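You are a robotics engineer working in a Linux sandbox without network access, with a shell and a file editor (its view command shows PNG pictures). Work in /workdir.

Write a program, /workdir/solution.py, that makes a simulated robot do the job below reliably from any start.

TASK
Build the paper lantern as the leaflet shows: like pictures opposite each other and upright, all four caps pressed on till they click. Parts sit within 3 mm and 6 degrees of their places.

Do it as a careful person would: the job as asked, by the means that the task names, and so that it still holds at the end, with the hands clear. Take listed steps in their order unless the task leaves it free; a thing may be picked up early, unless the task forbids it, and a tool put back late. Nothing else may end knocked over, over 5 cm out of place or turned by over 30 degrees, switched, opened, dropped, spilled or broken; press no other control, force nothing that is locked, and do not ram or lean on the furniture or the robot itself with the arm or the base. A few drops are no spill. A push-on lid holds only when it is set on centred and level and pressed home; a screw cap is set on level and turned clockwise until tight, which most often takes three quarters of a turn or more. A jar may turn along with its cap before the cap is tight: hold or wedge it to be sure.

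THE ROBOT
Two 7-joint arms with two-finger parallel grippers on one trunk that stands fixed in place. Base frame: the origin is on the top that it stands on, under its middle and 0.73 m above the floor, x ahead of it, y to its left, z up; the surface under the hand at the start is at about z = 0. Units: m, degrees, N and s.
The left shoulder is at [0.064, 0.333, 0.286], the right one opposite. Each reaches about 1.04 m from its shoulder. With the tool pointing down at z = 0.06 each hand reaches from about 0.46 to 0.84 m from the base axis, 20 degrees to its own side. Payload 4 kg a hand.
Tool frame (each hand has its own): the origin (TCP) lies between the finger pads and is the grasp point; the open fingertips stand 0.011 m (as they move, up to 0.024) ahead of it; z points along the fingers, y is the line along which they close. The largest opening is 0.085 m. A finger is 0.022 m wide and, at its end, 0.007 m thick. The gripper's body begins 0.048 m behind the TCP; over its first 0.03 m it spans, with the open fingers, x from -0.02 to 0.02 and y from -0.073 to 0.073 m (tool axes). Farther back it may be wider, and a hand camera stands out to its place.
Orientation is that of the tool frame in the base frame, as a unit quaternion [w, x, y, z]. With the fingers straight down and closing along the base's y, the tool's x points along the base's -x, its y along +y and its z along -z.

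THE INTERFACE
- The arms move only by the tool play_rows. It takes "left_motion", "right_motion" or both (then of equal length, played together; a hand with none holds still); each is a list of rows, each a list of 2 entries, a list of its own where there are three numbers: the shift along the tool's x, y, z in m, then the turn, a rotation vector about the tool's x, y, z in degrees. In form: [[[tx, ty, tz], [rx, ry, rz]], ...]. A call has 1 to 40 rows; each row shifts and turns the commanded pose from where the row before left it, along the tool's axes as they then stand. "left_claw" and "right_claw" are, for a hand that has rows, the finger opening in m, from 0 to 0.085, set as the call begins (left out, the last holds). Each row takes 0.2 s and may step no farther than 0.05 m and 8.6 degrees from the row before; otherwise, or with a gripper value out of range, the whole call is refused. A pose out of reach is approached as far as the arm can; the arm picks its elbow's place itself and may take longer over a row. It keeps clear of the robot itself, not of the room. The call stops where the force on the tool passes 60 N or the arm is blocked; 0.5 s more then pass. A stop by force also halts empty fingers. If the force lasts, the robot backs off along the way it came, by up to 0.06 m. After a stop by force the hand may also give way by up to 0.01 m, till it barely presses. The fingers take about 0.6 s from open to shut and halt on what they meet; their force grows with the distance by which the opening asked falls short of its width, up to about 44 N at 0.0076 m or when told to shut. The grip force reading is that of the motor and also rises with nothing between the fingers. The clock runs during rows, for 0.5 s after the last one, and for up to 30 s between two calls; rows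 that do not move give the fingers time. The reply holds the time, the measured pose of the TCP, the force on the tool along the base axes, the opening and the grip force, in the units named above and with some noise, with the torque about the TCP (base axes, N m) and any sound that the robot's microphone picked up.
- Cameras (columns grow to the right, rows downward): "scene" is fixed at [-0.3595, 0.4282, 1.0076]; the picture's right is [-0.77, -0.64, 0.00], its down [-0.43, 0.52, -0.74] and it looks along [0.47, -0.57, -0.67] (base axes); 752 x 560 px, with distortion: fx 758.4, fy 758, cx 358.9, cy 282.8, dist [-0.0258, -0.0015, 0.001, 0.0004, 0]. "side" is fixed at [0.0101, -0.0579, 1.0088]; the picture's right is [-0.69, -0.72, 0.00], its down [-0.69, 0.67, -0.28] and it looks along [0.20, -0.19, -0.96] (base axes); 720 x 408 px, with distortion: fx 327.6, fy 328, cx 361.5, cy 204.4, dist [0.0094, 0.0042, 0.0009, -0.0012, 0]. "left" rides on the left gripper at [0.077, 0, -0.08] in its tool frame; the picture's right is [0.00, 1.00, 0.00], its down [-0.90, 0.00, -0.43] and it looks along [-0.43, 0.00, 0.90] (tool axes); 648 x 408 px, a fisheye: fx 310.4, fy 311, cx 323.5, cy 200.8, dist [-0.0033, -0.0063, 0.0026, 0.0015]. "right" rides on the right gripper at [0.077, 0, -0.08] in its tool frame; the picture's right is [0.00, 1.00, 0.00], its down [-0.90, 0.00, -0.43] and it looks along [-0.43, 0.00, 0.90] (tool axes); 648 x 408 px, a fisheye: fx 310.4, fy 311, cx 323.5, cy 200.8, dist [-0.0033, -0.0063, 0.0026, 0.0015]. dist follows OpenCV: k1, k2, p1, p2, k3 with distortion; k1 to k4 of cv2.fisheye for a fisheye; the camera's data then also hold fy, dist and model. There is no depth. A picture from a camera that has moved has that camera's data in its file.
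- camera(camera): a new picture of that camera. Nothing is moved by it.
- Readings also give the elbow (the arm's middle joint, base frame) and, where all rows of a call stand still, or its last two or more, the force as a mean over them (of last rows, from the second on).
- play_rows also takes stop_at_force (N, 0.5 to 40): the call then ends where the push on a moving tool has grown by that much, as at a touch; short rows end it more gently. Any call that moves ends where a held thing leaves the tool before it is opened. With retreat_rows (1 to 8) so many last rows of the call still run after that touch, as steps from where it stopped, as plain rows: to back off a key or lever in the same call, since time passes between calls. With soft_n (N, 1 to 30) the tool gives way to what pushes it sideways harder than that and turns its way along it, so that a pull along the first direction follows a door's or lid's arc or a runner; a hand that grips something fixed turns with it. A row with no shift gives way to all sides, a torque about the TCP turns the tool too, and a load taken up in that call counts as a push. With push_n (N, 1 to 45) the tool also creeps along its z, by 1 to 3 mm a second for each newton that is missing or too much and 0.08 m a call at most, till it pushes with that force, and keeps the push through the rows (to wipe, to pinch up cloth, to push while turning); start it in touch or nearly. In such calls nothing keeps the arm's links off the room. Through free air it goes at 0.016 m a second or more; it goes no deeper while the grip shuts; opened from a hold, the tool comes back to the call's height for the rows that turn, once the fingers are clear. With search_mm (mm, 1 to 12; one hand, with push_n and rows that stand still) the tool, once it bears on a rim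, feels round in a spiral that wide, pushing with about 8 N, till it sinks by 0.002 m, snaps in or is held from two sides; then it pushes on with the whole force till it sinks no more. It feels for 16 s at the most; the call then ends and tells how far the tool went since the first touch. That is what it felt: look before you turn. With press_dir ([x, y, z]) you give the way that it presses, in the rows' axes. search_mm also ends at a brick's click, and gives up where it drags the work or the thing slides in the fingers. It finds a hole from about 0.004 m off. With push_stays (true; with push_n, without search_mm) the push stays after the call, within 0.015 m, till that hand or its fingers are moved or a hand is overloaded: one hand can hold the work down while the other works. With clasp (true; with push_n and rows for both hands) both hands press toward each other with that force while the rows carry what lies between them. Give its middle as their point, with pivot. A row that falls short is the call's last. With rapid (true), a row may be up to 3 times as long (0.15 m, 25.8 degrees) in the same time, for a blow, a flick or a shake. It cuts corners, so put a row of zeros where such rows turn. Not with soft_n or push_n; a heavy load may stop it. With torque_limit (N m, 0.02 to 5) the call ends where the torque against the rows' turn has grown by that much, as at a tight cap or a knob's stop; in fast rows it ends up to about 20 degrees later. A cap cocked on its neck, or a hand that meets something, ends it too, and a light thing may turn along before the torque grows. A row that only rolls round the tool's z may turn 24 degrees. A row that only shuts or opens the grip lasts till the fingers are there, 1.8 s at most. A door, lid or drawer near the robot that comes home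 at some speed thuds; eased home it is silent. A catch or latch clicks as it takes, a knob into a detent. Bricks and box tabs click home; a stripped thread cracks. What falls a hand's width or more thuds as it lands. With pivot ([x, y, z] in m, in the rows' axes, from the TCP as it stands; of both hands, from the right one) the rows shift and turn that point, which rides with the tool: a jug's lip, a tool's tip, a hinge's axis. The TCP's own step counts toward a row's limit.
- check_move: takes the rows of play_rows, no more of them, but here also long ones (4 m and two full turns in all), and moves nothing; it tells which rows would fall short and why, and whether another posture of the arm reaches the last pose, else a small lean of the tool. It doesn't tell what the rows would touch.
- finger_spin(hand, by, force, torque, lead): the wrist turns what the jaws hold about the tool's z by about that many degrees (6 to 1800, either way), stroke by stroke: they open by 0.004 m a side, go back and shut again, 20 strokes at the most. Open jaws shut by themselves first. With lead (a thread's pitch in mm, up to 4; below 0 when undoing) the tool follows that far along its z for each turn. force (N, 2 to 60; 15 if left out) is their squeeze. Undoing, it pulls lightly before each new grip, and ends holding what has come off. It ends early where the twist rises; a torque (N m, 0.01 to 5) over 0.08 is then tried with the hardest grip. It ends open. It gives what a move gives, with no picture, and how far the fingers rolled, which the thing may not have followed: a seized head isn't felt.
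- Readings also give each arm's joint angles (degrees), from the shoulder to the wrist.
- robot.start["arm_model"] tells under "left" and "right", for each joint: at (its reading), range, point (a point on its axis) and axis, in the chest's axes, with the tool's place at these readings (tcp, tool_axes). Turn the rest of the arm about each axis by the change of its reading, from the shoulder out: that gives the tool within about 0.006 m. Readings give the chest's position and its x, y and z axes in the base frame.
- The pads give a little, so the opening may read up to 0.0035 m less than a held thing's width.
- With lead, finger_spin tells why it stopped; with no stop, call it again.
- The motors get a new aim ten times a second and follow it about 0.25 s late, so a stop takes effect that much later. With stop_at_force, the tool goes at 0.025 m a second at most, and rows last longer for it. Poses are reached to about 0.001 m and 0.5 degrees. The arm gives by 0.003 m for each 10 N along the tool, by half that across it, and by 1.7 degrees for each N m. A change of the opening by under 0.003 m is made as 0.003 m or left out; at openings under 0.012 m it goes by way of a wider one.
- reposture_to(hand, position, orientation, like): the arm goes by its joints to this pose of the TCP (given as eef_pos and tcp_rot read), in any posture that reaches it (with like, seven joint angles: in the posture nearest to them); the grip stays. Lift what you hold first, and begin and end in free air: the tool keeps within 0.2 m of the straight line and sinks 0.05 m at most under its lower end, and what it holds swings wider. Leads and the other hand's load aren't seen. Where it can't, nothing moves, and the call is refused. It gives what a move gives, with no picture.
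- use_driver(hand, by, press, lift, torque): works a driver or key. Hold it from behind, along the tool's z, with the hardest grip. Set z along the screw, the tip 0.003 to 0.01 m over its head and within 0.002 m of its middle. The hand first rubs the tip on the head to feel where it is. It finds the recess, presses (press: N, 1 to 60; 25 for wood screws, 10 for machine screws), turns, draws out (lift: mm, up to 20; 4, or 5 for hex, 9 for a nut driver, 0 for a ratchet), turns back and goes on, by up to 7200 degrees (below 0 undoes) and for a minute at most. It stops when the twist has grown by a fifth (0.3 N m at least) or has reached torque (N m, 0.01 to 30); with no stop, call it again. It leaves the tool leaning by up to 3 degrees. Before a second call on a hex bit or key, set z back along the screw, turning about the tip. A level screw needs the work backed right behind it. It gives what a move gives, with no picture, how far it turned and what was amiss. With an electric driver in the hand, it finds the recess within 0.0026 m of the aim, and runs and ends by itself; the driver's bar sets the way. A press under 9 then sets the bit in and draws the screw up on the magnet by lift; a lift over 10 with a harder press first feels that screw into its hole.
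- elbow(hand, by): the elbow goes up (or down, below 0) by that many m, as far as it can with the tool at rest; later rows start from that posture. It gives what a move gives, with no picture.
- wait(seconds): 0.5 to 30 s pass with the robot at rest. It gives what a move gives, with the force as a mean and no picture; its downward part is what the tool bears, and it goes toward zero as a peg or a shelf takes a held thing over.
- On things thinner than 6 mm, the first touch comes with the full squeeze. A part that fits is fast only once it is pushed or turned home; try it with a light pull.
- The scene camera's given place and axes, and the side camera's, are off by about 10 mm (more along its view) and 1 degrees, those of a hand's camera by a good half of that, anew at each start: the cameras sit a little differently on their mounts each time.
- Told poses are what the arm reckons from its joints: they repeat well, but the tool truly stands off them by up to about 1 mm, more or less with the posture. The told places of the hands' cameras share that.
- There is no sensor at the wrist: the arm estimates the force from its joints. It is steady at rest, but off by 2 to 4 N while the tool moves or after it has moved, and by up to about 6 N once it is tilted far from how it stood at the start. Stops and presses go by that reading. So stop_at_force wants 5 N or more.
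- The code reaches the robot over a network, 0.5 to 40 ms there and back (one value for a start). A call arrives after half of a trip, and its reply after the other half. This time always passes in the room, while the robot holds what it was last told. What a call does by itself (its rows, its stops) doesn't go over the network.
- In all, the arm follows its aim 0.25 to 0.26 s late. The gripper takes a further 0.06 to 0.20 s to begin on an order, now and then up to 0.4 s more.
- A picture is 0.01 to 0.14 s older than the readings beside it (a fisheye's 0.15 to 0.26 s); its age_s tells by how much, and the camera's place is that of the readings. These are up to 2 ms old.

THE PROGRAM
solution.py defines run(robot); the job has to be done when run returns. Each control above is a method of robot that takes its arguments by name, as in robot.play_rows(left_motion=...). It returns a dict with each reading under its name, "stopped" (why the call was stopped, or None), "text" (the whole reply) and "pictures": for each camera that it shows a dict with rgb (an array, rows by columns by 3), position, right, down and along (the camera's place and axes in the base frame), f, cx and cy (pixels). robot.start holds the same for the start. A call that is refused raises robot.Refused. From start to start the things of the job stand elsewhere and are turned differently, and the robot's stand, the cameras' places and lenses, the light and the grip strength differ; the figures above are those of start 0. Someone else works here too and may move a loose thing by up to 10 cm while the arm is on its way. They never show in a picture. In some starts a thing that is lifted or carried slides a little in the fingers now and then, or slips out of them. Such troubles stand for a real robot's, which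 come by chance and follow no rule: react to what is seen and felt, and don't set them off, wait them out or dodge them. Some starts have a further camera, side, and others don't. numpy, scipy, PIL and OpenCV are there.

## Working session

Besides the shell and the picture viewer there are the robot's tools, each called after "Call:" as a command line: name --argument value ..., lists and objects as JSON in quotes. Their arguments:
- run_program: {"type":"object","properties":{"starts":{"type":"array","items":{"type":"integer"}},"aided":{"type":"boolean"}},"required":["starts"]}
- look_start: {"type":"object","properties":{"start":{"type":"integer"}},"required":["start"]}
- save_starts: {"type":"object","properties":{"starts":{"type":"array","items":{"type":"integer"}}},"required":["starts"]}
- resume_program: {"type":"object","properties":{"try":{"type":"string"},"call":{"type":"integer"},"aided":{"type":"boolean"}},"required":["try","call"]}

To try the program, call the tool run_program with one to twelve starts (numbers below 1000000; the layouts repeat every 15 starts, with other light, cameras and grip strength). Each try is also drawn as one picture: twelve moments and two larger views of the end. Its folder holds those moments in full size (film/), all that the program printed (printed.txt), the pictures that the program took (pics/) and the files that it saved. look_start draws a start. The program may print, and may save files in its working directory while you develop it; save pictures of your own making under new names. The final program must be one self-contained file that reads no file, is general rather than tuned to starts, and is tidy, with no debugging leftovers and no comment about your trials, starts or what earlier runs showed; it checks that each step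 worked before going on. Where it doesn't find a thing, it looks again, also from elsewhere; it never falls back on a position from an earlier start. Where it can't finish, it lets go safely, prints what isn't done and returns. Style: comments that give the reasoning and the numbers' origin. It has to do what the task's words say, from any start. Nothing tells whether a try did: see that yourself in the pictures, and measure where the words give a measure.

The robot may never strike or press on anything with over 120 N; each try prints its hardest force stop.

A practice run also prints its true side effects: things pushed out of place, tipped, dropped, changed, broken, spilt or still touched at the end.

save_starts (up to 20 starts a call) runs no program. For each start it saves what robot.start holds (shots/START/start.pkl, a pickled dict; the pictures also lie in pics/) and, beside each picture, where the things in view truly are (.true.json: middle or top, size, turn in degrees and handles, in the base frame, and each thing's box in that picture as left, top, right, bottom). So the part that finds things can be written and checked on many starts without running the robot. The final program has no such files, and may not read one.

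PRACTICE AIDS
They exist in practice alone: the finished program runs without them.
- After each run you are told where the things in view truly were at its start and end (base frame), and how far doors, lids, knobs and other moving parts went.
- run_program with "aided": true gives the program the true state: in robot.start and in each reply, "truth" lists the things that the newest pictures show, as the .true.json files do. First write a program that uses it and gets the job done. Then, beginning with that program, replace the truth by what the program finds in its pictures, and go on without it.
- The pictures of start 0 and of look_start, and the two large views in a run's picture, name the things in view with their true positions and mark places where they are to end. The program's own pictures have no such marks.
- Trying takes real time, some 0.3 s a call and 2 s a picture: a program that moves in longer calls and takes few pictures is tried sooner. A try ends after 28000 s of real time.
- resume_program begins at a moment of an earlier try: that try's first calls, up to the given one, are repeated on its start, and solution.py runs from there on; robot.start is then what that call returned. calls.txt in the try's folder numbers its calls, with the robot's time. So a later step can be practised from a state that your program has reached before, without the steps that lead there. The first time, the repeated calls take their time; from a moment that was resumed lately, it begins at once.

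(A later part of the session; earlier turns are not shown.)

```bash
cd /workdir && cat src/40_plans.py src/50_hands.py
```

```text
# -------------------------------------------------------------------------------- choosing a grip

class Handling:
    """How one kind of part is held and put in."""

    def __init__(self, width, spots, others, yaws, standoff, sag, push, twins, rests):
        self.width = width          # between the pads
        self.spots = spots          # where the middle of the pads' last 22 mm may lie
        self.others = others        # more such spots, best first, for a part that has strayed
        self.yaws = yaws            # directions in which the fingers may close on it
        self.standoff = standoff    # the hand looks from so far behind the grip, clear of the part
        self.sag = sag              # so far it can slide down in the fingers and still be held
        self.hover = sag + 0.010    # it is lifted so far over what held it, and waits so far over its seat
        self.push = push            # the force that tells that it goes no farther into its seat
        self.twins = [turn('z', yaw) for yaw in twins]      # turns that leave it the same
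        self.rests = rests          # attitudes in which it may be set down on the table


def on_axis(*heights):
    return [shift(z=height) for height in heights]


def on_bars(*offsets):
    return [turn('z', yaw) @ shift(x, 0.061, 0.006) for x in offsets for yaw in QUARTERS]


ROUND = range(0, 360, 30)
STANDING, LYING = np.eye(4), turn('x', 90)
DROPPED = shift(z=0.009)    # leaning fingers may reach below a cap, which is then let go from up to this high
HANDLING = {
    'candle': Handling(0.040, on_axis(0.034), on_axis(0.044, 0.022), ROUND,
                       0.075, 0.018, 8, ROUND, [STANDING, LYING]),
    'post': Handling(0.020, on_axis(0.123), on_axis(0.085, 0.105, 0.065, 0.136, 0.045, 0.026), QUARTERS,
                     0.080, 0.028, 12, [0], [LYING]),
    'panel': Handling(0.005, [shift(x, 0, 0.110) for x in (0, -0.015, 0.015)],
                      [shift(x, 0, z) for z in (0.114, 0.08) for x in (-0.036, 0.036)], (0, 180),
                      0.075, 0.028, 12, (0, 180), []),
    'crown': Handling(0.030, on_bars(0, -0.012, 0.012), on_bars(-0.026, 0.026), (0, 180),
                      0.075, 0.008, 12, QUARTERS, [STANDING]),
    'cap': Handling(0.022, on_axis(0.008), [], ROUND, 0.055, 0.008, 8, ROUND, [DROPPED, DROPPED @ LYING]),
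}
STEEPEST = 70       # a hand that leans more sees too little of the seat, and its wrist comes near the table


def twins_of(part):
    """Turns that leave a part the same; a round one may have any yaw."""
    return turn('z', np.arange(0, 360, 2)) if part.solids[0].round else HANDLING[part.kind].twins


def opening_for(thing):
    """A part that has fallen often lies close to something, so the fingers go down closer to it."""
    return HANDLING[thing.kind].width + (0.009 if thing.strayed else 0.022)


def grips(thing):
    """Tool poses in the thing's frame that grip it as it lies, and how awkward each is.

    The hand may lean about the line that the fingers close along; that keeps the pads flat on the
    part and brings places near the arm's foot or far from it within reach.
    """
    handling, found, costs = HANDLING[thing.kind], [], []
    pad = fingertips(handling.width) - 0.011
    corners = [(x, y, pad + 0.011) for x in (-0.011, 0.011) for y in (-handling.width / 2, handling.width / 2)]
    spots, yaws = [(spot, 0, 0) for spot in handling.spots], handling.yaws
    if thing.strayed:       # it may lie in a tight place, so it gets more choice
        spots += [(spot, 0, 10 + 3 * rank) for rank, spot in enumerate(handling.others)]
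        if thing.solids[0].round:
            spots, yaws = spots + [(handling.spots[0], aside, 15) for aside in (-0.005, 0.005)], range(0, 360, 10)
    rest = shift(z=-thing.lowest) @ thing.pose if thing.kind == 'cap' else thing.laid_flat(thing.pose)
    for (spot, aside, cost), yaw, lean in itertools.product(spots, yaws, range(-180, 180, 15)):
        tool = rest @ spot @ turn('z', yaw) @ DOWN @ turn('y', lean) @ shift(aside, 0, -pad)
        rise = max(0, 0.002 - carry(tool, corners)[:, 2].min())         # fingertips stay off what it rests on
        grip = inverse(rest) @ shift(z=rise) @ tool
        tool = thing.pose @ grip
        if lean_of(tool) < STEEPEST and abs(tool[2, 1]) < 0.85 and rise < 0.0125:
            found.append(grip)
            costs.append(cost + lean_of(tool) + 600 * abs((inverse(spot) @ shift())[0, 3]))
    return np.array(found).reshape(-1, 4, 4), np.array(costs)


def held_balls(thing, grip):
    """A held thing, also as it would hang had it slid, as balls of no size in the tool frame.

    grip is the tool's pose in the thing's frame.
    """
    skin = thing.skin()
    points = carry(inverse(grip), np.vstack([skin, skin[skin[:, 2] < 0.015] - (0, 0, HANDLING[thing.kind].sag)]))
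    return np.c_[points, np.zeros(len(points))]


def way_in(tool, handling, rise):
    """The straight moves at a grip or a release: backed off, there, and risen with the part."""
    return np.stack([tool @ shift(z=-handling.standoff), tool @ shift(z=-handling.standoff / 2), tool,
                     shift(z=rise / 2) @ tool, shift(z=rise) @ tool], -3)


def lift_height(thing):
    """How far a thing has to go straight up to come free of what it stands in."""
    return HANDLING[thing.kind].hover + (0.01 if thing.seat is None else thing.seat.entry)


class Move:
    """One way to bring a thing to a seat: grip is the tool's pose in the thing's frame, twin the
    turn by which the thing ends up in its seat."""

    def __init__(self, hand, thing, grip, seat, twin, cost):
        self.hand, self.thing, self.grip, self.seat, self.twin, self.cost = hand, thing, grip, seat, twin, cost

    @property
    def goal(self):
        return self.seat.pose @ self.twin

    @property
    def landing(self):
        """Where the thing comes to rest when it is let go."""
        return self.goal if self.seat.host else self.thing.laid_flat(self.goal)

    def path(self):
        """The free path of the tool from over the thing to over its seat, or None."""
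        room, handling = self.hand.room([self.thing], planning=True), HANDLING[self.thing.kind]
        ends = [shift(z=lift_height(self.thing)) @ self.thing.pose,
                shift(z=self.seat.entry + handling.hover) @ self.goal]
        balls = np.vstack([hand_balls(handling.width), held_balls(self.thing, self.grip)])
        return room.route(*room.arm.solve(np.array(ends) @ self.grip), balls, self.thing)


def usable_grips(hand, room, thing):
    """The grips that a hand can take, their costs and their joint angles. room must not hold the thing."""
    handling = HANDLING[thing.kind]
    if hand.held is thing:
        return hand.grip[None], np.zeros(1), room.arm.solve(way_in(hand.tool[None], handling, 0)[:, 2:])
    balls = hand_balls(opening_for(thing))
    held, costs = grips(thing)
    picks = way_in(thing.pose @ held, handling, lift_height(thing))
    itself = gaps_to([thing], carry(picks[:, :3], balls[:, :3]), balls[:, 3]).min((1, 2)) > 0.001
    good = itself & room.allows(picks, balls, 0.001).all(1)
    return held[good], costs[good], room.arm.solve(picks[good])


def moves_to(hand, room, thing, usable, seat):
    """The moves by which one hand may bring a thing to a seat, best first.

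    Both ends are tested here, the path between them is not.
    """
    handling, arm = HANDLING[thing.kind], room.arm
    held, costs, picks = usable
    tools = (seat.pose @ np.array(handling.twins))[:, None] @ held
    ends = way_in(tools, handling, seat.entry + handling.hover)
    q = arm.solve(ends)
    slack = np.minimum(arm.slack(q).min(-1), arm.slack(picks).min(-1)) * (lean_of(tools) < STEEPEST)
    travel = np.abs(q[..., -1, :] - picks[:, -1]) @ (0.03, 0, 0, 0, 0.05, 0, 0.04)
    costs = costs + lean_of(tools) + travel + 1.5 * np.maximum(0, 12 - slack)
    order = [np.unravel_index(i, costs.shape) for i in np.argsort(costs, axis=None) if slack.flat[i] > 0]
    balls = hand_balls(handling.width + 0.014)
    for first in range(0, len(order), 20):
        batch = order[first:first + 20]
        for at, clear in zip(batch, room.allows(np.array([ends[at] for at in batch]), balls, 0.001).all(1)):
            if clear and not hand.avoids(tools[at]) and not hand.avoids(thing.pose @ held[at[1]]):
                yield Move(hand, thing, held[at[1]], seat, handling.twins[at[0]], costs[at])


def offers_for(hands, thing, seats):
    """For each seat, the moves by which any hand may bring a thing there, best first."""
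    able = [hand for hand in hands if hand.held is thing] or hands
    rooms = [hand.room([thing], planning=True) for hand in able]
    usable = [usable_grips(hand, room, thing) for hand, room in zip(able, rooms)]
    for seat in seats:
        moves = [moves_to(hand, room, thing, held, seat) for hand, room, held in zip(able, rooms, usable)]
        yield heapq.merge(*moves, key=lambda move: move.cost)


def roundabout(legs):
    """How much longer a path is than one straight up and straight across."""
    places = place_of(np.vstack(legs))
    across = places[-1] - places[0]
    return length(np.diff(places, axis=0)).sum() - length(across[:2]) - abs(across[2])


def best_move(hands, things, seats, patience=12):
    """The move to make next, when any of the things may go to any of the seats; or None.

    All things are paired with seats at once, so that the last ones are still within one arm's
    reach. The hardest pair goes first, while there is most room round the seats. A long way round
    counts against a move, as a part is at risk for as long as it is carried.
    """
    offers = {(row, column): moves for row, thing in enumerate(things)
              for column, moves in enumerate(offers_for(hands, thing, seats))}
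    pools, free = {pair: list(itertools.islice(moves, 1)) for pair, moves in offers.items()}, []
    for _ in range(patience):
        best = {pair: min(pool, key=lambda move: move.cost) for pair, pool in pools.items() if pool}
        costs = np.full((len(things), len(seats)), 1000.0)
        for pair, move in best.items():
            costs[pair] = move.cost
        pairs = [pair for pair in zip(*linear_sum_assignment(costs ** 2)) if pair in best]
        if not pairs:
            break
        pair = max(pairs, key=lambda pair: costs[pair])
        move = best[pair]
        if move in free:
            return move
        if (legs := move.path()) is None:
            pools[pair].remove(move)
        else:
            free.append(move)
            move.cost += 200 * max(0, roundabout(legs) - 0.1)
        pools[pair] += itertools.islice(offers[pair], 1)
    return min(free, key=lambda move: move.cost, default=None)


def pushes_for(hands, thing, table):
    """The pushes over the table that would bring a thing to where it can be gripped, best first."""
    rooms, body, found = [hand.room([thing], planning=True) for hand in hands], carry(thing.pose, thing.core()), []
    least = min(0, gaps_to(rooms[0].things, body, 0, table=False).min()) - 0.002      # it may slide along a wall
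    for heading, distance in itertools.product(range(0, 360, 15), (0.04, 0.08)):
        push = distance * turn('z', heading)[:3, 0]
        there = Thing(thing.kind, shift(*push) @ thing.pose)
        swept = body + np.linspace(0, push, 6)[:, None]
        inside = table.solids[0].half - np.abs(carry(inverse(table.pose), [there.middle])[0])
        if inside[:2].min() > 0.04 and gaps_to(rooms[0].things, swept, 0, table=False).min() > least:
            choice = sum(len(usable_grips(hand, room, there)[0]) for hand, room in zip(hands, rooms))
            found += [(np.log1p(choice) - 15 * distance, push)] * (choice > 0)
    return [push for _, push in sorted(found, key=lambda entry: -entry[0])]


def ways_to_push(hand, thing, push):
    """Stacks of tool poses in which the shut fingertips come down behind a thing, push it and rise; best first."""
    ahead, balls, body = unit(push), hand_balls(0), carry(thing.pose, thing.skin(0.008))
    leans, bearings, rolls = np.array([(lean, bearing, roll) for lean in (0, 15, 30, 45, 60)
                                       for bearing in (ROUND if lean else [0]) for roll in ROUND]).T
    tools = turn('z', bearings) @ turn('y', leans) @ turn('z', rolls) @ DOWN @ shift(z=-fingertips(0))
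    centres, radii = carry(tools, balls[:, :3]), balls[:, 3]
    lift = thing.lowest + 0.003 - (centres[..., 2] - radii).min(1)
    touching = centres[..., 2] - radii + lift[:, None] < body[:, 2].max()
    back = np.where(touching, centres @ ahead + radii, -1).max(1) - ((body - thing.middle) @ ahead).min() + 0.005
    tools[:, :3, 3] += thing.middle * (1, 1, 0) - back[:, None] * ahead + lift[:, None] * (0, 0, 1)
    stops = np.array([shift(*(share * (push + 0.005 * ahead) + (0, 0, up))) for share, up in
                      ((0, 0.05), (0, 0), (0.33, 0), (0.67, 0), (1, 0), (1, 0.05))])
    ways = (stops @ tools[:, None])[np.argsort(leans - 30 * np.abs(tools[:, :3, 1] @ ahead))]      # flat side ahead
    return ways[hand.room([thing], planning=True).allows(ways, balls, 0.001).all(1)]
# ----------------------------------------------------------------------------------------- moving

STILL = [[0, 0, 0], [0, 0, 0]]
FULLY_OPEN = 0.085
CAMERA = (0.077, 0, -0.08)      # in the tool frame


def spaced(poses, pace, twist=8.0):
    """Poses along a path, evenly spaced at no more than pace and twist, without its start."""
    steps = np.array([step_between(a, b) for a, b in zip(poses, poses[1:])])
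    effort = np.maximum(length(steps[:, :3]) / pace, np.degrees(length(steps[:, 3:])) / twist) + 1e-9
    marks = np.r_[0, np.cumsum(effort)]
    at = np.interp(np.linspace(0, marks[-1], int(marks[-1]) + 2)[1:], marks, np.arange(len(marks)))
    whole = np.minimum(at.astype(int), len(steps) - 1)
    return [poses[i] @ nudge(steps[i] * share) for i, share in zip(whole, at - whole)]


def rows_through(poses):
    steps = [step_between(a, b) for a, b in zip(poses, poses[1:])]
    return [[step[:3].tolist(), np.degrees(step[3:]).tolist()] for step in steps]


class Hand:
    """One arm with its gripper and camera."""

    def __init__(self, cell, side):
        self.cell, self.side = cell, side
        self.arm = Arm(cell.robot.start['arm_model'][side], np.array(cell.robot.start['chest position']))
        self.outward = np.sign(self.arm.foot[1])
        self.mount, self.doubt = np.eye(4), 0.008       # the camera's error, and what may be left of it
        self.held = self.grip = None                    # the thing in the fingers, the tool's pose in its frame
        self.gripped = None                             # the opening at which the fingers shut on it
        self.barred = []                                # tool poses that the arm has failed to take

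    def reading(self, name):
        return self.cell.readings[f'{self.side}_{name}']

    @property
    def tool(self):
        pose = shift(*self.reading('eef_pos'))
        pose[:3, :3] = Rotation.from_quat(np.roll(self.reading('tcp_rot'), -1)).as_matrix()
        return pose

    @property
    def joints(self):
        return np.array(self.reading('joint angles')) * self.arm.signs

    @property
    def other(self):
        return next(hand for hand in self.cell.hands if hand is not self)

    def avoids(self, tool):
        return any(near(tool, barred, 0.008, 12) for barred in self.barred)

    def raised(self, swing, roll=0.0):
        """A posture with the fingers 0.45 m up, well over the leaflet, the tallest thing."""
        return np.array([swing, 5, 0, 75, 0, 100, roll], float)

    @property
    def parked(self):
        return self.raised(75 * self.outward)

    def room(self, without=(), planning=False):
        """This arm's surroundings; for planning ahead, the other arm counts as parked."""
        things = [thing for thing in self.cell.things if thing is not self.held and thing not in without]
        other = self.other.parked if planning else self.other.joints
        return Room(self.arm, [*things, *self.cell.fences.values(), *self.cell.border], self.other.arm, other)

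    def tool_balls(self, opening=None):
        """The hand with what it holds, its fingers both as they stand and at another opening."""
        balls = [hand_balls(gap) for gap in (self.reading('opening'), opening) if gap is not None]
        return np.vstack(balls + ([] if self.held is None else [held_balls(self.held, self.grip)]))

    def balls(self):
        """The whole arm as it stands."""
        own = hand_balls(self.reading('opening'))
        points, radii = self.arm.balls(self.joints, own)
        points[:len(own)] = carry(self.tool, own[:, :3])
        column = np.c_[np.linspace(self.arm.foot, self.arm.shoulder, 9), np.full(9, 0.048)]
        return np.vstack([np.c_[points, radii], column])

    def look(self):
        picture = self.cell.robot.camera(camera=self.side)['pictures'][self.side]
        mast = [np.c_[np.linspace(a, b, 30), np.full(30, radius)] for a, b, radius in Room.MAST]
        return View(picture, self, np.vstack([self.balls(), self.other.balls(), *mast]))

    # -------------------------------------------------------------------------------- rows

    def command(self, control, **arguments):
        """Makes a call that moves this hand and tells whether it was stopped. A held thing has to be there still."""
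        stopped = self.cell.call(control, **arguments)['stopped'] or ''
        if self.held is not None:
            self.held.pose = self.tool @ inverse(self.grip)
            if 'left the tool' in stopped or not self.holds(self.held):
                thing, self.held = self.held, None
                self.cell.lose(thing)
                raise Trouble(f'the {thing.kind} slipped out of the {self.side} hand')
        return bool(stopped)

    def play(self, rows, opening=None, **guards):
        """Plays rows and tells whether they were stopped."""
        claw = {} if opening is None else {f'{self.side}_claw': float(np.clip(opening, 0, FULLY_OPEN))}
        return any(self.command('play_rows', **{f'{self.side}_motion': rows[first:first + 40]}, **claw, **guards)
                   for first in range(0, len(rows), 40))

    def holds(self, thing):
        """The pads give by up to 3.5 mm, and the motor must be pressing."""
        width = HANDLING[thing.kind].width
        return max(0.0008, width - 0.005) < self.reading('opening') < width + 0.004 and self.reading('grasp_force') > 6

    def set_fingers(self, opening):
        self.play([STILL] * 2, opening)

    def grasp(self, thing, grip):
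        """Shuts the fingers on a thing, which then sits midway between them."""
        self.play([STILL] * 4, 0)
        if not self.holds(thing):
            raise Trouble(f'the fingers did not get hold of the {thing.kind}')
        self.held, self.grip, self.gripped, thing.seat = thing, grip, self.reading('opening'), None

    def straight(self, target, pace=0.03):
        if self.play(rows_through([self.tool, *spaced([self.tool, target], pace)])):
            raise Trouble(f'the {self.side} hand was stopped: {self.cell.readings["stopped"]}')

    def settle(self, target):
        """Goes to a pose close by, and takes out what the joints' friction leaves over."""
        for _ in range(4):
            if not near(self.tool, target, 0.00035, 0.25):
                self.straight(target, 0.015)
        if not near(self.tool, target, 0.002, 1.5):
            raise OutOfReach(f'the {self.side} hand does not come to its place')

    def feel(self, target, force):
        """Goes toward a pose slowly, and tells whether it was stopped by a touch."""
        return self.play(rows_through([self.tool, *spaced([self.tool, target], 0.005)]), stop_at_force=force)

    def creep(self, target, force):
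        """Goes down in steps of 1.5 mm, and tells whether it met something.

        The force is read at rest, where it is good to 1 N, so this feels a far lighter touch.
        """
        forces = []
        for row in rows_through([self.tool, *spaced([self.tool, target], 0.0015)]):
            self.play([row, STILL, STILL])
            forces.append(self.reading('contact_force')[2])
            if forces[-1] - np.median(forces) > force:
                return True
        return False

    def can_follow(self, poses):
        """Asks the robot whether it can take the tool through these poses from where it is."""
        poses = [self.tool, *poses]
        reply = self.cell.robot.check_move(**{f'{self.side}_motion': rows_through(poses)})
        return 'every row is in reach' in reply['text']

    # -------------------------------------------------------------------------------- paths

    def posture(self):
        """The elbow-up posture for the tool's present pose, its roll counted as the wrist stands."""
        q = self.arm.solve(self.tool)
        q[6] = self.joints[6] + wrap(q[6] - self.joints[6])
        return q

    def lift_elbow(self):
        """In rows the arm may let its elbow sink to one side, where the paths leave no room for it."""
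        if self.reading('elbow')[2] < self.arm.chain(self.posture())[0][2] - 0.025:
            self.command('elbow', hand=self.side, by=0.4)

    def travel(self, target, opening=None):
        """Takes the tool to a pose along a free path; the fingers open or shut on the way."""
        self.lift_elbow()
        legs = self.room().route(self.posture(), self.arm.solve(target), self.tool_balls(opening), self.held)
        if legs is None or self.avoids(target):
            raise OutOfReach(f'no free path for the {self.side} hand')
        legs[0][0], legs[-1][-1] = self.tool, target
        if not self.can_follow(thinned(np.vstack(legs))):
            raise OutOfReach(f'the {self.side} arm cannot follow its path')
        # The motors lag, so the tool rests for a row between legs rather than cut the corner.
        pace = 0.045 if self.held is None else 0.03
        rows = [row for leg in legs for row in rows_through([leg[0], *spaced(leg, pace)]) + [STILL]]
        # Within 14 rows the elbow sinks by about 0.15 m at most, which leaves it over the leaflet.
        for stretch in np.array_split(np.array(rows, float), -(-len(rows) // 14)):
            if self.play(stretch.tolist(), opening):
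                break
            self.lift_elbow()
        if self.cell.readings['stopped'] or not near(self.tool, target, 0.012, 6):
            self.barred.append(target)
            self.cell.doubted = place_of(self.tool)
            raise Trouble(f'the {self.side} hand did not arrive: {self.cell.readings["stopped"]}')

    def reposture(self, q):
        """Goes by the joints to a raised posture; this undoes the drift of the elbow in rows.

        The tool may leave the straight line by 0.2 m only, so a long swing is made in parts.
        """
        self.rise()
        start = self.raised(*self.posture()[[0, 6]])
        for stop in np.linspace(start, q, int(abs(q[0] - start[0]) // 75) + 2)[1:]:
            tool = self.arm.chain(stop)[2]
            self.command('reposture_to', hand=self.side, position=place_of(tool).tolist(),
                         orientation=np.roll(Rotation.from_matrix(tool[:3, :3]).as_quat(), 1).tolist(),
                         like=(stop * self.arm.signs).tolist())

    def rise(self):
        """Takes the hand up to where it may move by its joints, as that can sink by 0.05 m."""
        if carry(self.tool, self.tool_balls()[:, :3])[:, 2].min() > 0.33 and lean_of(self.tool) < 35:
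            return
        q = self.posture()
        for swing, roll in itertools.product((0, -25, 25), (q[6], 0.7 * q[6])):
            try:
                return self.travel(self.arm.chain(self.raised(np.clip(q[0] + swing, -150, 150), roll))[2])
            except OutOfReach:
                continue
        self.straight(shift(z=max(0.03, 0.37 - self.tool[2, 3])) @ self.tool)

    def park(self):
        if np.abs(self.joints - self.parked).max() > 10:
            try:
                self.reposture(self.parked)
            except OutOfReach:
                self.travel(self.arm.chain(self.parked)[2])

    def go(self, target, opening=None):
        """Takes the tool to a pose, by way of a fresh posture if the present one does not serve."""
        self.other.park()
        if self.held is not None or abs(self.joints[2]) < 45:
            try:
                return self.travel(target, opening)
            except OutOfReach:
                pass
        q = self.arm.solve(target)
        self.reposture(self.raised(np.clip(q[0] * self.outward, -70, 150) * self.outward, q[6]))
        self.travel(target, opening)

    def aim_at(self, target, distance, opening, slant=0.0, bearing=0.0, roll=None):
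        """Aims the fingers at a point and tells whether the hand got there. They point straight down
        as nearly as the arm can, or else the camera looks from slant degrees toward bearing.
        """
        grid = np.array([(s, b, r, d) for s in (0, 12, 24, 36, 48) for b in (ROUND if s else [0])
                         for r in ROUND for d in (distance, 1.4 * distance)], float)
        back = np.tile(np.eye(4), (len(grid), 1, 1))
        back[:, 2, 3] = -grid[:, 3]
        poses = shift(*target) @ turn('z', grid[:, 1]) @ turn('y', grid[:, 0]) @ turn('z', grid[:, 2]) @ DOWN @ back
        q = self.arm.solve(poses)
        wished = (turn('z', bearing) @ turn('y', slant))[:3, 2]
        sight = unit(carry(poses, [CAMERA if slant else (0, 0, 0)])[:, 0] - target)
        costs = np.degrees(np.arccos(np.clip(sight @ wished, -1, 1))) + 0.15 * grid[:, 0] + 12 * (grid[:, 3] > distance)
        costs += 0.03 * np.abs(q[:, 6] - self.joints[6]) if roll is None else 0.4 * np.abs(q[:, 6] - roll)
        costs += np.maximum(0, 10 - self.arm.slack(q))
        poses = poses[np.argsort(costs)]
        for pose in poses[self.room(planning=True).allows(poses, self.tool_balls(opening), 0.02)][:6]:
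            try:
                self.go(pose, opening)
                return True
            except OutOfReach:
                continue
        return False

    def view_of(self, target, distance, slant=0.0, bearing=0.0, roll=None):
        """A picture of a point, or None."""
        if self.aim_at(target, distance, FULLY_OPEN if self.held is None else None, slant, bearing, roll):
            return self.steady_look()
        return None

    def steady_look(self):
        """A picture is up to 0.26 s older than its pose, so the arm first comes to rest."""
        self.play([STILL])
        return self.look()


def thinned(poses, count=30):
    """No more than count poses of a path, its end among them."""
    return list(poses[np.unique(np.linspace(0, len(poses) - 1, count + 1).round().astype(int))[1:]])
```

```bash
cd /workdir && cat src/60_cell.py
```

```text
# ------------------------------------------------------------------------------- knowing the table

def modelled(kind, pose=np.eye(4)):
    """A thing at a pose; a rack comes with its four parts."""
    thing = Thing(kind, pose)
    return [thing] + [Thing(part, seat.pose, seat) for part, seats in thing.seats.items() for seat in seats
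                      if kind != 'base']


def border_of(table, leaflet):
    """The space beyond the table's edges, up to the height of a railing. A hand may overhang an edge by 0.05 m.

    The edge that the leaflet faces is open, as that is where its reader would stand.
    """
    reach, front = table.solids[0].half[:2] + 0.05, yaw_of(leaflet.pose) - 90 - yaw_of(table.pose)
    return Thing('border', table.pose, solids=[block((1, 3, 0.2), (reach[n % 2] + 0.5, 0, 0), 'table', turn('z', yaw))
                                               for n, yaw in enumerate(QUARTERS) if abs(wrap(yaw - front)) > 45])


def stands_in(part, seat):
    """Whether a part sits right in a seat, judged at its middle."""
    middle = shift(*place_of(part.solids[0].frame) * (0, 0, 1))
    offs = np.array([step_between(home @ middle, part.pose @ middle) for home in seat.pose @ twins_of(part)])
    return (np.abs(np.c_[offs[:, :3], np.degrees(offs[:, 3:])]) < LEEWAYS.get(part.kind, LEEWAY)).all(1).any()


def groove_signs(views, post, things):
    """For the post's faces toward +x, +y, -x and -y: how much darker the middle is, and how well seen."""
    sums, weights = np.zeros(4), np.zeros(4)
    heights = np.linspace(0.06, SHOULDER - 0.006, 14)
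    for view, (number, yaw) in itertools.product(views, enumerate(QUARTERS)):
        face = post.pose @ turn('z', yaw)
        toward = carry(inverse(face), [view.eye])[0]
        facing = toward[0] / np.hypot(*toward[:2])
        points = carry(face, [(0.01, y, z) for z in heights for y in (-0.0066, 0, 0.0066)])
        seen = view.sees(points, things).reshape(-1, 3).all(1)
        if facing > 0.4 and toward[0] > 0.035 and seen.sum() > 2:
            light = np.log(sample(view.image, view.pixels(points).reshape(-1, 3, 2)).mean(-1)[seen])
            weight = facing ** 2 * seen.sum() * toward[0] / length(toward - (0, 0, 0.1)) ** 2
            sums[number] += weight * np.median(light[:, ::2].min(1) - light[:, 1])
            weights[number] += weight
    return sums / np.maximum(weights, 1e-9), weights


def picture_on(views, panel, things):
    """Which picture a panel shows, or None if too little of it is in sight."""
    paper = np.array([(x, 0, z) for x in np.linspace(-0.036, 0.036, 13) for z in np.linspace(0.03, 0.115, 15)])
    counts = {'toadstool': 0.0, 'fir': 0.0}
    for view in views:
        toward = unit(carry(inverse(panel.pose), [view.eye])[0] - (0, 0, 0.07))
        points = carry(panel.pose, paper + (0, 0.0025 * np.sign(toward[1]), 0))
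        pixels = view.pixels(points[view.sees(points, things)])[None]
        if abs(toward[1]) > 0.15 and pixels.size:
            for name in counts:
                counts[name] += sample(view.colour(name), pixels).sum()
    best = max(counts, key=counts.get)
    return best if counts[best] > 6 and counts[best] > 0.8 * sum(counts.values()) else None


class Cell:
    """The robot and what it knows of the table."""

    def __init__(self, robot):
        self.robot, self.readings = robot, robot.start
        self.hands = [Hand(self, side) for side in ('left', 'right')]
        self.things = []
        self.lost = []          # groups of things that are not where they were
        self.fences = {}        # round lost hosts, which are in the way still
        self.doubted = None     # a place that has to be looked at before going on
        self.table = None
        self.border = []        # round the table: what stands beyond it is not known
        self.spots = []         # places of the table that were seen bare
        self.clicks = 0         # how many have been heard

    def call(self, control, **arguments):
        try:
            self.readings = getattr(self.robot, control)(**arguments)
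        except self.robot.Refused as refusal:
            raise OutOfReach(f'{control} was refused: {refusal}') from None
        self.clicks += any(line.startswith('heard') and ('snap' in line or 'click' in line)
                           for line in self.readings['text'].splitlines())
        return self.readings

    def all(self, kind):
        return [thing for thing in self.things if thing.kind == kind]

    @property
    def base(self):
        return self.all('base')[0]

    def family(self, host):
        """A thing and the parts that stand in it."""
        return [host] + [thing for thing in self.things if thing.host is host]

    def lose(self, thing):
        """Takes a thing, with what stands in it, out of the model until it is found again."""
        group, thing.seat, thing.strayed = self.family(thing), None, True
        self.things = [other for other in self.things if other not in group]
        self.lost.append(group)
        if thing.seats:         # it may have been moved by 0.1 m
            top = max(carry(member.pose, member.skin())[:, 2].max() for member in group)
            drum = lathe([(thing.radius + 0.1, 0), (thing.radius + 0.1, top)], (0, 0, 0), 'table')
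            self.fences[thing] = Thing('fence', thing.pose, solids=[drum])

    def seat_of(self, part):
        """The seat that a part stands in; where it stands askew, one that only tells how far to lift it."""
        for seat in (seat for host in self.things for seat in host.seats.get(part.kind, ())):
            x, y, z = part.place - place_of(seat.pose)
            if np.hypot(x, y) < 0.015 and stands_in(part, seat):
                return seat
            if np.hypot(x, y) < 0.008 and -0.005 < z < seat.entry and part.pose[2, 2] > 0.9:
                return Seat(seat.host, inverse(seat.host.pose) @ part.pose, seat.entry)
        return None

    def take_seat(self, part):
        """Notes what a part stands in. A seat in the lantern has so little play that it gives the pose."""
        part.seat = self.seat_of(part)
        if part.seat in self.base.seats.get(part.kind, ()):
            part.pose = min(part.seat.pose @ twins_of(part), key=lambda pose: apart(pose, part.pose)[1])

    def has_room(self, thing):
        """Whether a thing can be where it is thought to be: in a seat, or for the most part outside of all others."""
        inside = [solid.holds(carry(inverse(other.pose) @ thing.pose, thing.core()))
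                  for other, solid in pieces_of(self.things) if other is not thing]
        return not inside or np.any(inside, 0).mean() < 0.2 or self.seat_of(thing) is not None

    def stands_out(self, views, group):
        """Whether a find has room and an outline of its own; else it may be a piece of something of its colour."""
        things = [thing for thing in self.things if thing not in group] + group
        return self.has_room(group[0]) and sum(len(outline(view, group, things)[0]) for view in views) > 4 * FEW

    def spare_seats(self, part):
        """Where a part can be set down outside the lantern: in its rack, or on the table."""
        others, handling = [thing for thing in self.things if thing is not part], HANDLING[part.kind]
        for rack in self.all(part.kind + ' rack'):
            for seat in rack.seats[part.kind]:
                if all(length(thing.place - place_of(seat.pose)) > 0.01 for thing in self.things):
                    yield from (Seat(rack, seat.local @ turn('z', yaw), seat.entry)
                                for yaw in (QUARTERS if part.kind == 'post' else [0]))
        for rest in handling.rests:
            rest = max(rest @ turn('z', QUARTERS), key=lambda pose: pose[2, :3] @ part.pose[2, :3])
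            rest = shift(z=rest[2, 3]) @ part.laid_flat(rest)
            rest[:2, 3] -= carry(rest, part.core()).mean(0)[:2]
            skin, taken = carry(rest, part.skin(0.03)), []
            for spot in self.spots:
                if len(taken) < 8 and all(length(spot - other) > 0.1 for other in taken):
                    poses = [on_table(*spot, yaw) for yaw in (range(0, 360, 45) if rest[2, 2] < 0.5 else [0])]
                    poses = [pose for pose in poses if gaps_to(others, carry(pose, skin), 0, table=False).min() > 0.03]
                    taken += [spot] * bool(poses)
                    yield from (Seat(None, pose @ rest, 0.004) for pose in poses)

    def look_round(self, place, distance, bearings, slant=40):
        """Pictures of a place from several sides, by the free hand that has it best within reach."""
        hands = sorted(self.hands, key=lambda hand: abs(length((place - hand.arm.foot)[:2]) - 0.42)
                       + (hand.held is not None))
        views = (next(filter(None, (hand.view_of(place, distance, slant, bearing) for hand in hands)), None)
                 for bearing in bearings)
        return list(filter(None, views))

    # ------------------------------------------------------------------------------ first look

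    def sweep(self, radius, swings):
        """Overhead pictures round the foot of each arm; the long side of a picture lies outward."""
        views = []
        for hand in self.hands:
            for swing in swings:
                try:
                    hand.go(shift(*hand.arm.foot) @ turn('z', swing * hand.outward) @ shift(radius, 0, 0.43)
                            @ turn('z', 90) @ DOWN @ turn('y', 20), FULLY_OPEN if hand.held is None else None)
                except OutOfReach:
                    continue
                views.append(hand.steady_look())
        return [view for view in views if view.useful]

    def search(self, kind, count, views, rough=False):
        """Adds up to count things of a kind to the model: the likeliest whose outlines are there.

        In a rough search the cameras are too far off for outlines, so colour alone counts.
        """
        found, cell = [], 0.012 if kind == 'leaflet' or rough else 0.006 if kind in PERIODS else 0.004
        for pose, score in Map(views, self.things, (0.3, 0), 0.9, cell).candidates(modelled(kind), 2 * count + 1):
            group = modelled(kind, pose)
            if rough:
                found.append((score * filling(views, group, self.things + group)[0], group))
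            elif score > 0.5:
                agrees = best_fit(views, group, self.things + group, [(pose, FLAT, 10)])
                if kind == 'leaflet':       # it covers the same ground either way round
                    ways = [(way, FLAT, 10) for way in group[0].pose @ turn('z', (0, 180))]
                    agrees = best_fit(views, group, self.things + group, ways, bonus=0)
                if agrees > (0.25 if kind == 'leaflet' else 0.4) and self.stands_out(views, group):
                    found.append((score ** 2 * agrees, group))
        for _, group in sorted(found, key=lambda entry: -entry[0]):
            if count and all(length(group[0].place - thing.place) > 0.018 for thing in self.all(kind)):
                self.things += group
                count -= 1

    def large_things(self):
        return [Guess(self.family(thing)) for thing in self.things if thing.kind in PERIODS]

    def level_cameras(self, views):
        """A first calibration: the pictures of the large things have to agree with each other."""
        for kind in PERIODS:
            self.search(kind, 1, views, rough=True)
        for reach in (24, 12):
            fit(views, self.large_things(), self.things, reach, self.hands)
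        self.things = []

    def survey(self):
        """Finds everything. Large things come first: they calibrate the cameras for the small ones."""
        for hand in self.hands:
            hand.rise()
        for hand in sorted(self.hands, key=lambda hand: -hand.tool[1, 3] * hand.outward):
            hand.park()
        views = []
        for sweep in SWEEPS:
            views += self.sweep(*sweep)
            if self.hands[0].doubt > 0.005:
                self.things = []
                self.level_cameras(views)
            for kind in PERIODS:
                if not self.all(kind):
                    self.search(kind, 1, views)
            if self.all('base'):
                if self.hands[0].doubt > 0.005:
                    self.calibrate(views)
                for kind in KIT:
                    if len(self.all(kind)) < KIT[kind]:
                        self.search(kind, KIT[kind] - len(self.all(kind)), views)
            missing = [kind for kind, count in KIT.items() if len(self.all(kind)) < count]
            if not missing:
                self.table = Map(views, self.things, (0.3, 0), 1.1, 0.01).table()
                self.border = [border_of(self.table, *self.all('leaflet'))]
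                self.spots = Map(views, [], (0.4, 0), 0.6, 0.02).bare_spots()
                return
        raise Stuck('not found: ' + ', '.join(missing))

    def calibrate(self, overview):
        """Finds how the cameras really sit on the hands.

        Rolling the wrist swings a mount's error round while the things stay put, which tells the
        two apart; two distances tell a shift of the camera from a tilt.
        """
        fit(overview, self.large_things(), self.things, 10, self.hands)
        flat = [Guess([thing]) for thing in self.all('base') + self.all('crown')]
        for hand in self.hands[::-1]:
            target = self.base.place + (0, 0, BASE_TOP)
            views = [hand.view_of(target, distance, roll=roll) for distance, roll in
                     ((0.27, 130), (0.13, 135), (0.13, 45), (0.13, -45), (0.13, -135), (0.27, -50))]
            overview += filter(None, views)
            for reach in (12, 5):
                fit([view for view in overview if view.hand is hand], flat, self.things, reach, [hand])
            hand.doubt = 0.003
        fit(overview, self.large_things(), self.things, 8)

    def inspect(self, kind):
        """Looks at a rack from its sides until all of its parts are known."""
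        rack, views = self.all(kind + ' rack')[0], []
        for side in (45, 225, 135, 315, 0, 180) if kind == 'post' else (90, 270, 60, 240, 120, 300):
            views += self.look_round(rack.place + (0, 0, 0.11), 0.14, [yaw_of(rack.pose) + side], 45)
            if not self.verify(views, rack):
                self.review(rack.place)
                views = []
            if len(views) > 1:
                fit(views, [Guess([rack])] + [Guess([part], PLAY[kind], part.pose) for part in self.all(kind)],
                    self.things)
                unread = [part for part in self.all(kind) if not self.read(views, part)]
                pictures = [part.picture for part in self.all(kind) if part not in unread]
                if kind == 'panel' and len(unread) == 1 and len(set(pictures)) == 2:
                    unread.pop().picture = min(pictures, key=pictures.count)        # there are two of each
                if not unread:
                    return
        raise Stuck(f'could not tell the {kind}s apart')

    def read(self, views, part):
        """Reads which way round a post stands, or what a panel shows. Tells whether that is certain."""
        if part.kind == 'post':
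            signs, weights = groove_signs(views, part, self.things)
            votes = np.clip(signs / GROOVE_DARK - 1, -1, 1) * weights / (weights + 5)
            scores = votes + np.roll(votes, -1)
            certain = np.diff(np.sort(scores))[-1] > 0.5
            part.pose = part.pose @ turn('z', 90 * scores.argmax() * certain)
            return certain
        if part.kind == 'panel':
            picture = picture_on(views, part, self.things)
            part.picture = picture or part.picture
            return picture is not None
        return True

    # ----------------------------------------------------------------------------- second looks

    def verify(self, views, thing):
        """Corrects a thing by pictures, and tells whether it is still there; if not, it is lost.

        What the pictures show too little of is left as it is. A dark part on the dark crown or base
        has little outline to agree with.
        """
        group, before = self.family(thing), thing.pose
        if filling(views, group, self.things)[1] < SPECK:
            return True
        if thing.host is None:
            there = best_fit(views, group, self.things, [(before, STEADY, 5), (before, FLAT, 12)]) > 0.4
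        else:
            ways = self.ways_home(thing, before) if thing.host is self.base else [(before, PLAY[thing.kind], 4)]
            score = best_fit(views, group, self.things, ways + [(before, ASKEW, 10)], before, bonus=0.2)
            there = score > (0.5 if thing.tone == 'pale' else 0.3)
            if thing.kind == 'post' and not thing.built_in:
                self.read(views, thing)
            self.take_seat(thing)
        if not there:
            self.lose(thing)
        return there

    def review(self, place):
        """Looks again at the loose things round a place, and finds those that are lost.

        What has fallen is sought first, as it may cover things that are still in their places.
        What is built in counts as loose until panels hold the posts and hide the candle.
        """
        views = self.look_round(place * (1, 1, 0) + (0, 0, 0.05), 0.22, (180, 60, 300))
        walled = any(panel.built_in for panel in self.all('panel'))
        loose = [thing for thing in self.things if (thing.kind in HANDLING or thing.seats)
                 and not (thing.built_in and walled) and all(thing is not hand.held for hand in self.hands)
                 and length((thing.place - place)[:2]) < 0.25]
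        self.find_lost(views, [])
        for thing in sorted(loose, key=lambda thing: thing.host is not None):
            if thing in self.things:
                self.verify(views, thing)
        self.find_lost(views, SWEEPS)
        if self.lost:
            raise Stuck(f'a {self.lost[0][0].kind} is nowhere to be seen')
        self.doubted = None

    def find_lost(self, views, sweeps):
        for group in sorted(self.lost, key=lambda group: -group[0].radius):
            if self.find(group, views, sweeps):
                self.lost.remove(group)
                self.fences.pop(group[0], None)

    def find(self, group, views, sweeps):
        """Looks for a lost thing, round its last place and then in sweeps all over; tells whether it was found.

        Only when a clear find cannot be had will a poorer one do.
        """
        thing, last = group[0], group[0].pose
        for sweep, least in zip((None, *sweeps), (0.6, 0.6, 0.52, 0.45)):
            views = views + self.sweep(*sweep) if sweep else views
            masked = [other for other in self.things
                      if other.tone == thing.tone or other.kind == 'leaflet' or thing.seats]
            area = Map(views, masked, *(((0.3, 0), 0.9, 0.006) if sweep else (place_of(last), 0.3, 0.004)), self.table)
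            if thing.seats:
                move_group(group, on_table(0, 0, yaw_of(last) - PERIODS[thing.kind] / 2))
                poses = [pose @ thing.pose for pose, _ in area.candidates(group, 3)]
            else:
                poses = [pose for pose, _, _ in self.ways_home(thing, last)]
                poses += area.landings(thing, self.things, 0.06 if sweep else 0.22)
                if thing.kind == 'cap' and not sweep:
                    poses.append(self.on_crown(views, thing))
            self.things += group
            found = False
            try:
                tried = [(self.try_at(views, group, pose), thing.pose) for pose in poses]
                for score, pose in sorted(tried, key=lambda pair: -pair[0]):
                    move_group(group, pose)
                    if found := score > 0.25 and self.has_room(thing) and self.confirm(group, least):
                        return True
            finally:
                if not found:
                    self.things = [other for other in self.things if other not in group]
                    move_group(group, last)
        return False

    def ways_home(self, part, pose):
        """Ways to fit a part had it dropped from a pose straight into a free seat."""
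        return [(min(seat.pose @ turn('z', QUARTERS), key=lambda home: apart(home, pose)[1]),
                 SNUG if host is self.base else PLAY[part.kind], 4)
                for host in self.things for seat in host.seats.get(part.kind, ())
                if length((seat.pose - pose)[:2, 3]) < 0.015
                and all(other.seat is not seat for other in self.things if other is not part)]

    def on_crown(self, views, cap):
        """The likeliest pose of a cap had it fallen onto the crown, where its colour does not give it away."""
        poses = self.all('crown')[0].pose @ on_bars(*np.arange(-0.06, 0.06, 0.01)) @ shift(z=CROWN_THICK / 2)
        ways = [(pose, FLAT, 6) for pose in poses
                if all(length(place_of(pose) - other.place) > 0.025 for other in self.all('cap'))]
        best_fit(views, [cap], self.things + [cap], ways, bonus=0)
        return cap.pose

    def try_at(self, views, group, pose):
        """Fits a thing near a pose, in each attitude that it could be mistaken in, and gives its agreement.

        It lies flat on the table or, a cap, on the crown. Any other pose has to agree better: a little
        if a known thing props it or it rocks on its dome, much if not.
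        """
        thing, others, results = group[0], [other for other in self.things if other not in group], []
        middle = shift(*place_of(thing.solids[0].frame))
        about = shift(*place_of(pose @ middle)) if thing.kind == 'cap' else pose @ middle
        if thing.kind in ('crown', 'panel') and pose[2, 2] < 0:     # either way up, these have the same outline
            about = about @ turn('y', 180)
        ground = (CROWN_SEAT + CROWN_THICK) * (thing.kind == 'cap' and pose[2, 3] > CROWN_SEAT)
        for start in about @ np.array(ATTITUDES.get(thing.kind, [np.eye(4)])) @ inverse(middle):
            flat = shift(z=ground) @ thing.laid_flat(start)
            results.append((best_fit(views, group, self.things, [(flat, FLAT, 12)]), thing.pose))
            if not thing.seats and results[-1][0] < 0.8:
                score = best_fit(views, group, self.things, [(start, FREE, 12)])
                propped = gaps_to(others, carry(thing.pose, thing.skin(0.008)), 0, table=False).min() < 0.004
                rocks = thing.kind == 'cap' and thing.pose[2, 2] < -0.25 and thing.lowest < ground + 0.002
                if thing.lowest > -0.002:
                    results.append((score - (0.05 if propped or rocks else 0.2), thing.pose))
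        score, pose = max(results, key=lambda result: result[0])
        if ways := self.ways_home(thing, pose):
            seated = best_fit(views, group, self.things, ways, pose)
            if seated > score - 0.15:       # a seat draws in what falls close to it
                return seated
        move_group(group, pose)
        return score

    def confirm(self, group, least):
        """Takes close pictures of a thing that seems to be found, and tells whether it is that thing."""
        thing = group[0]
        across = np.degrees(np.arctan2(thing.pose[1, 2], thing.pose[0, 2])) + 90
        distance = 0.28 if thing.seats else 0.11 if thing.kind == 'cap' else 0.15
        views = self.look_round(thing.middle, distance, across + np.array(QUARTERS))
        if self.try_at(views, group, thing.pose) < least or not self.stands_out(views, group):
            return False
        for bearing in (45, 225, 135, 315):
            if not self.read(views, thing):
                views += self.look_round(thing.middle, 0.12, [across + bearing], 55)
        self.take_seat(thing)
        return True


END_FOR_END = [np.eye(4), turn('x', 180)]
ATTITUDES = {'post': END_FOR_END, 'candle': END_FOR_END,        # a cap is nearly a ball to the cameras
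             'cap': END_FOR_END + [turn('z', yaw + tilt) @ turn('x', tilt)
                                   for tilt, step in ((90, 45), (118, 45), (150, 90)) for yaw in range(0, 360, step)]}
KIT = {'leaflet': 1, 'panel rack': 1, 'post rack': 1, 'base': 1, 'crown': 1, 'candle': 1, 'cap': 4}
SWEEPS = [(0.36, (-62, -20, 25, 70)), (0.5, (-40, 0, 45, 90)), (0.27, (-70, -35, 5, 50, 110))]     # radius, swings
SNUG = (0.0007, 0.0007, 0.0003, 0.5, 0.5, 0.7)      # the play of a part in the lantern
ASKEW = (0.002, 0.002, 0.006, 3, 3, 3)      # a part that did not go home
# How far a part may seem to be off in its seat. A cap stands 2 mm proud until it is pressed. A panel's
# foot lies in shade, which blurs its height and its lean; between two posts it can only be in their grooves.
LEEWAY = (0.003, 0.003, 0.003, 5, 5, 5)
LEEWAYS = {'cap': (0.003, 0.003, 0.006, 5, 5, 5), 'panel': (0.004, 0.004, 0.008, 10, 5, 5)}
GROOVE_DARK = 0.4       # about half of what a groove is darker than the wood beside it, as a logarithm
PLAY = {'post': (0.001, 0.001, 0, 0.7, 0.7, 2), 'panel': (0.002, 0.001, 0, 2, 0, 0.7)}      # in their racks
```

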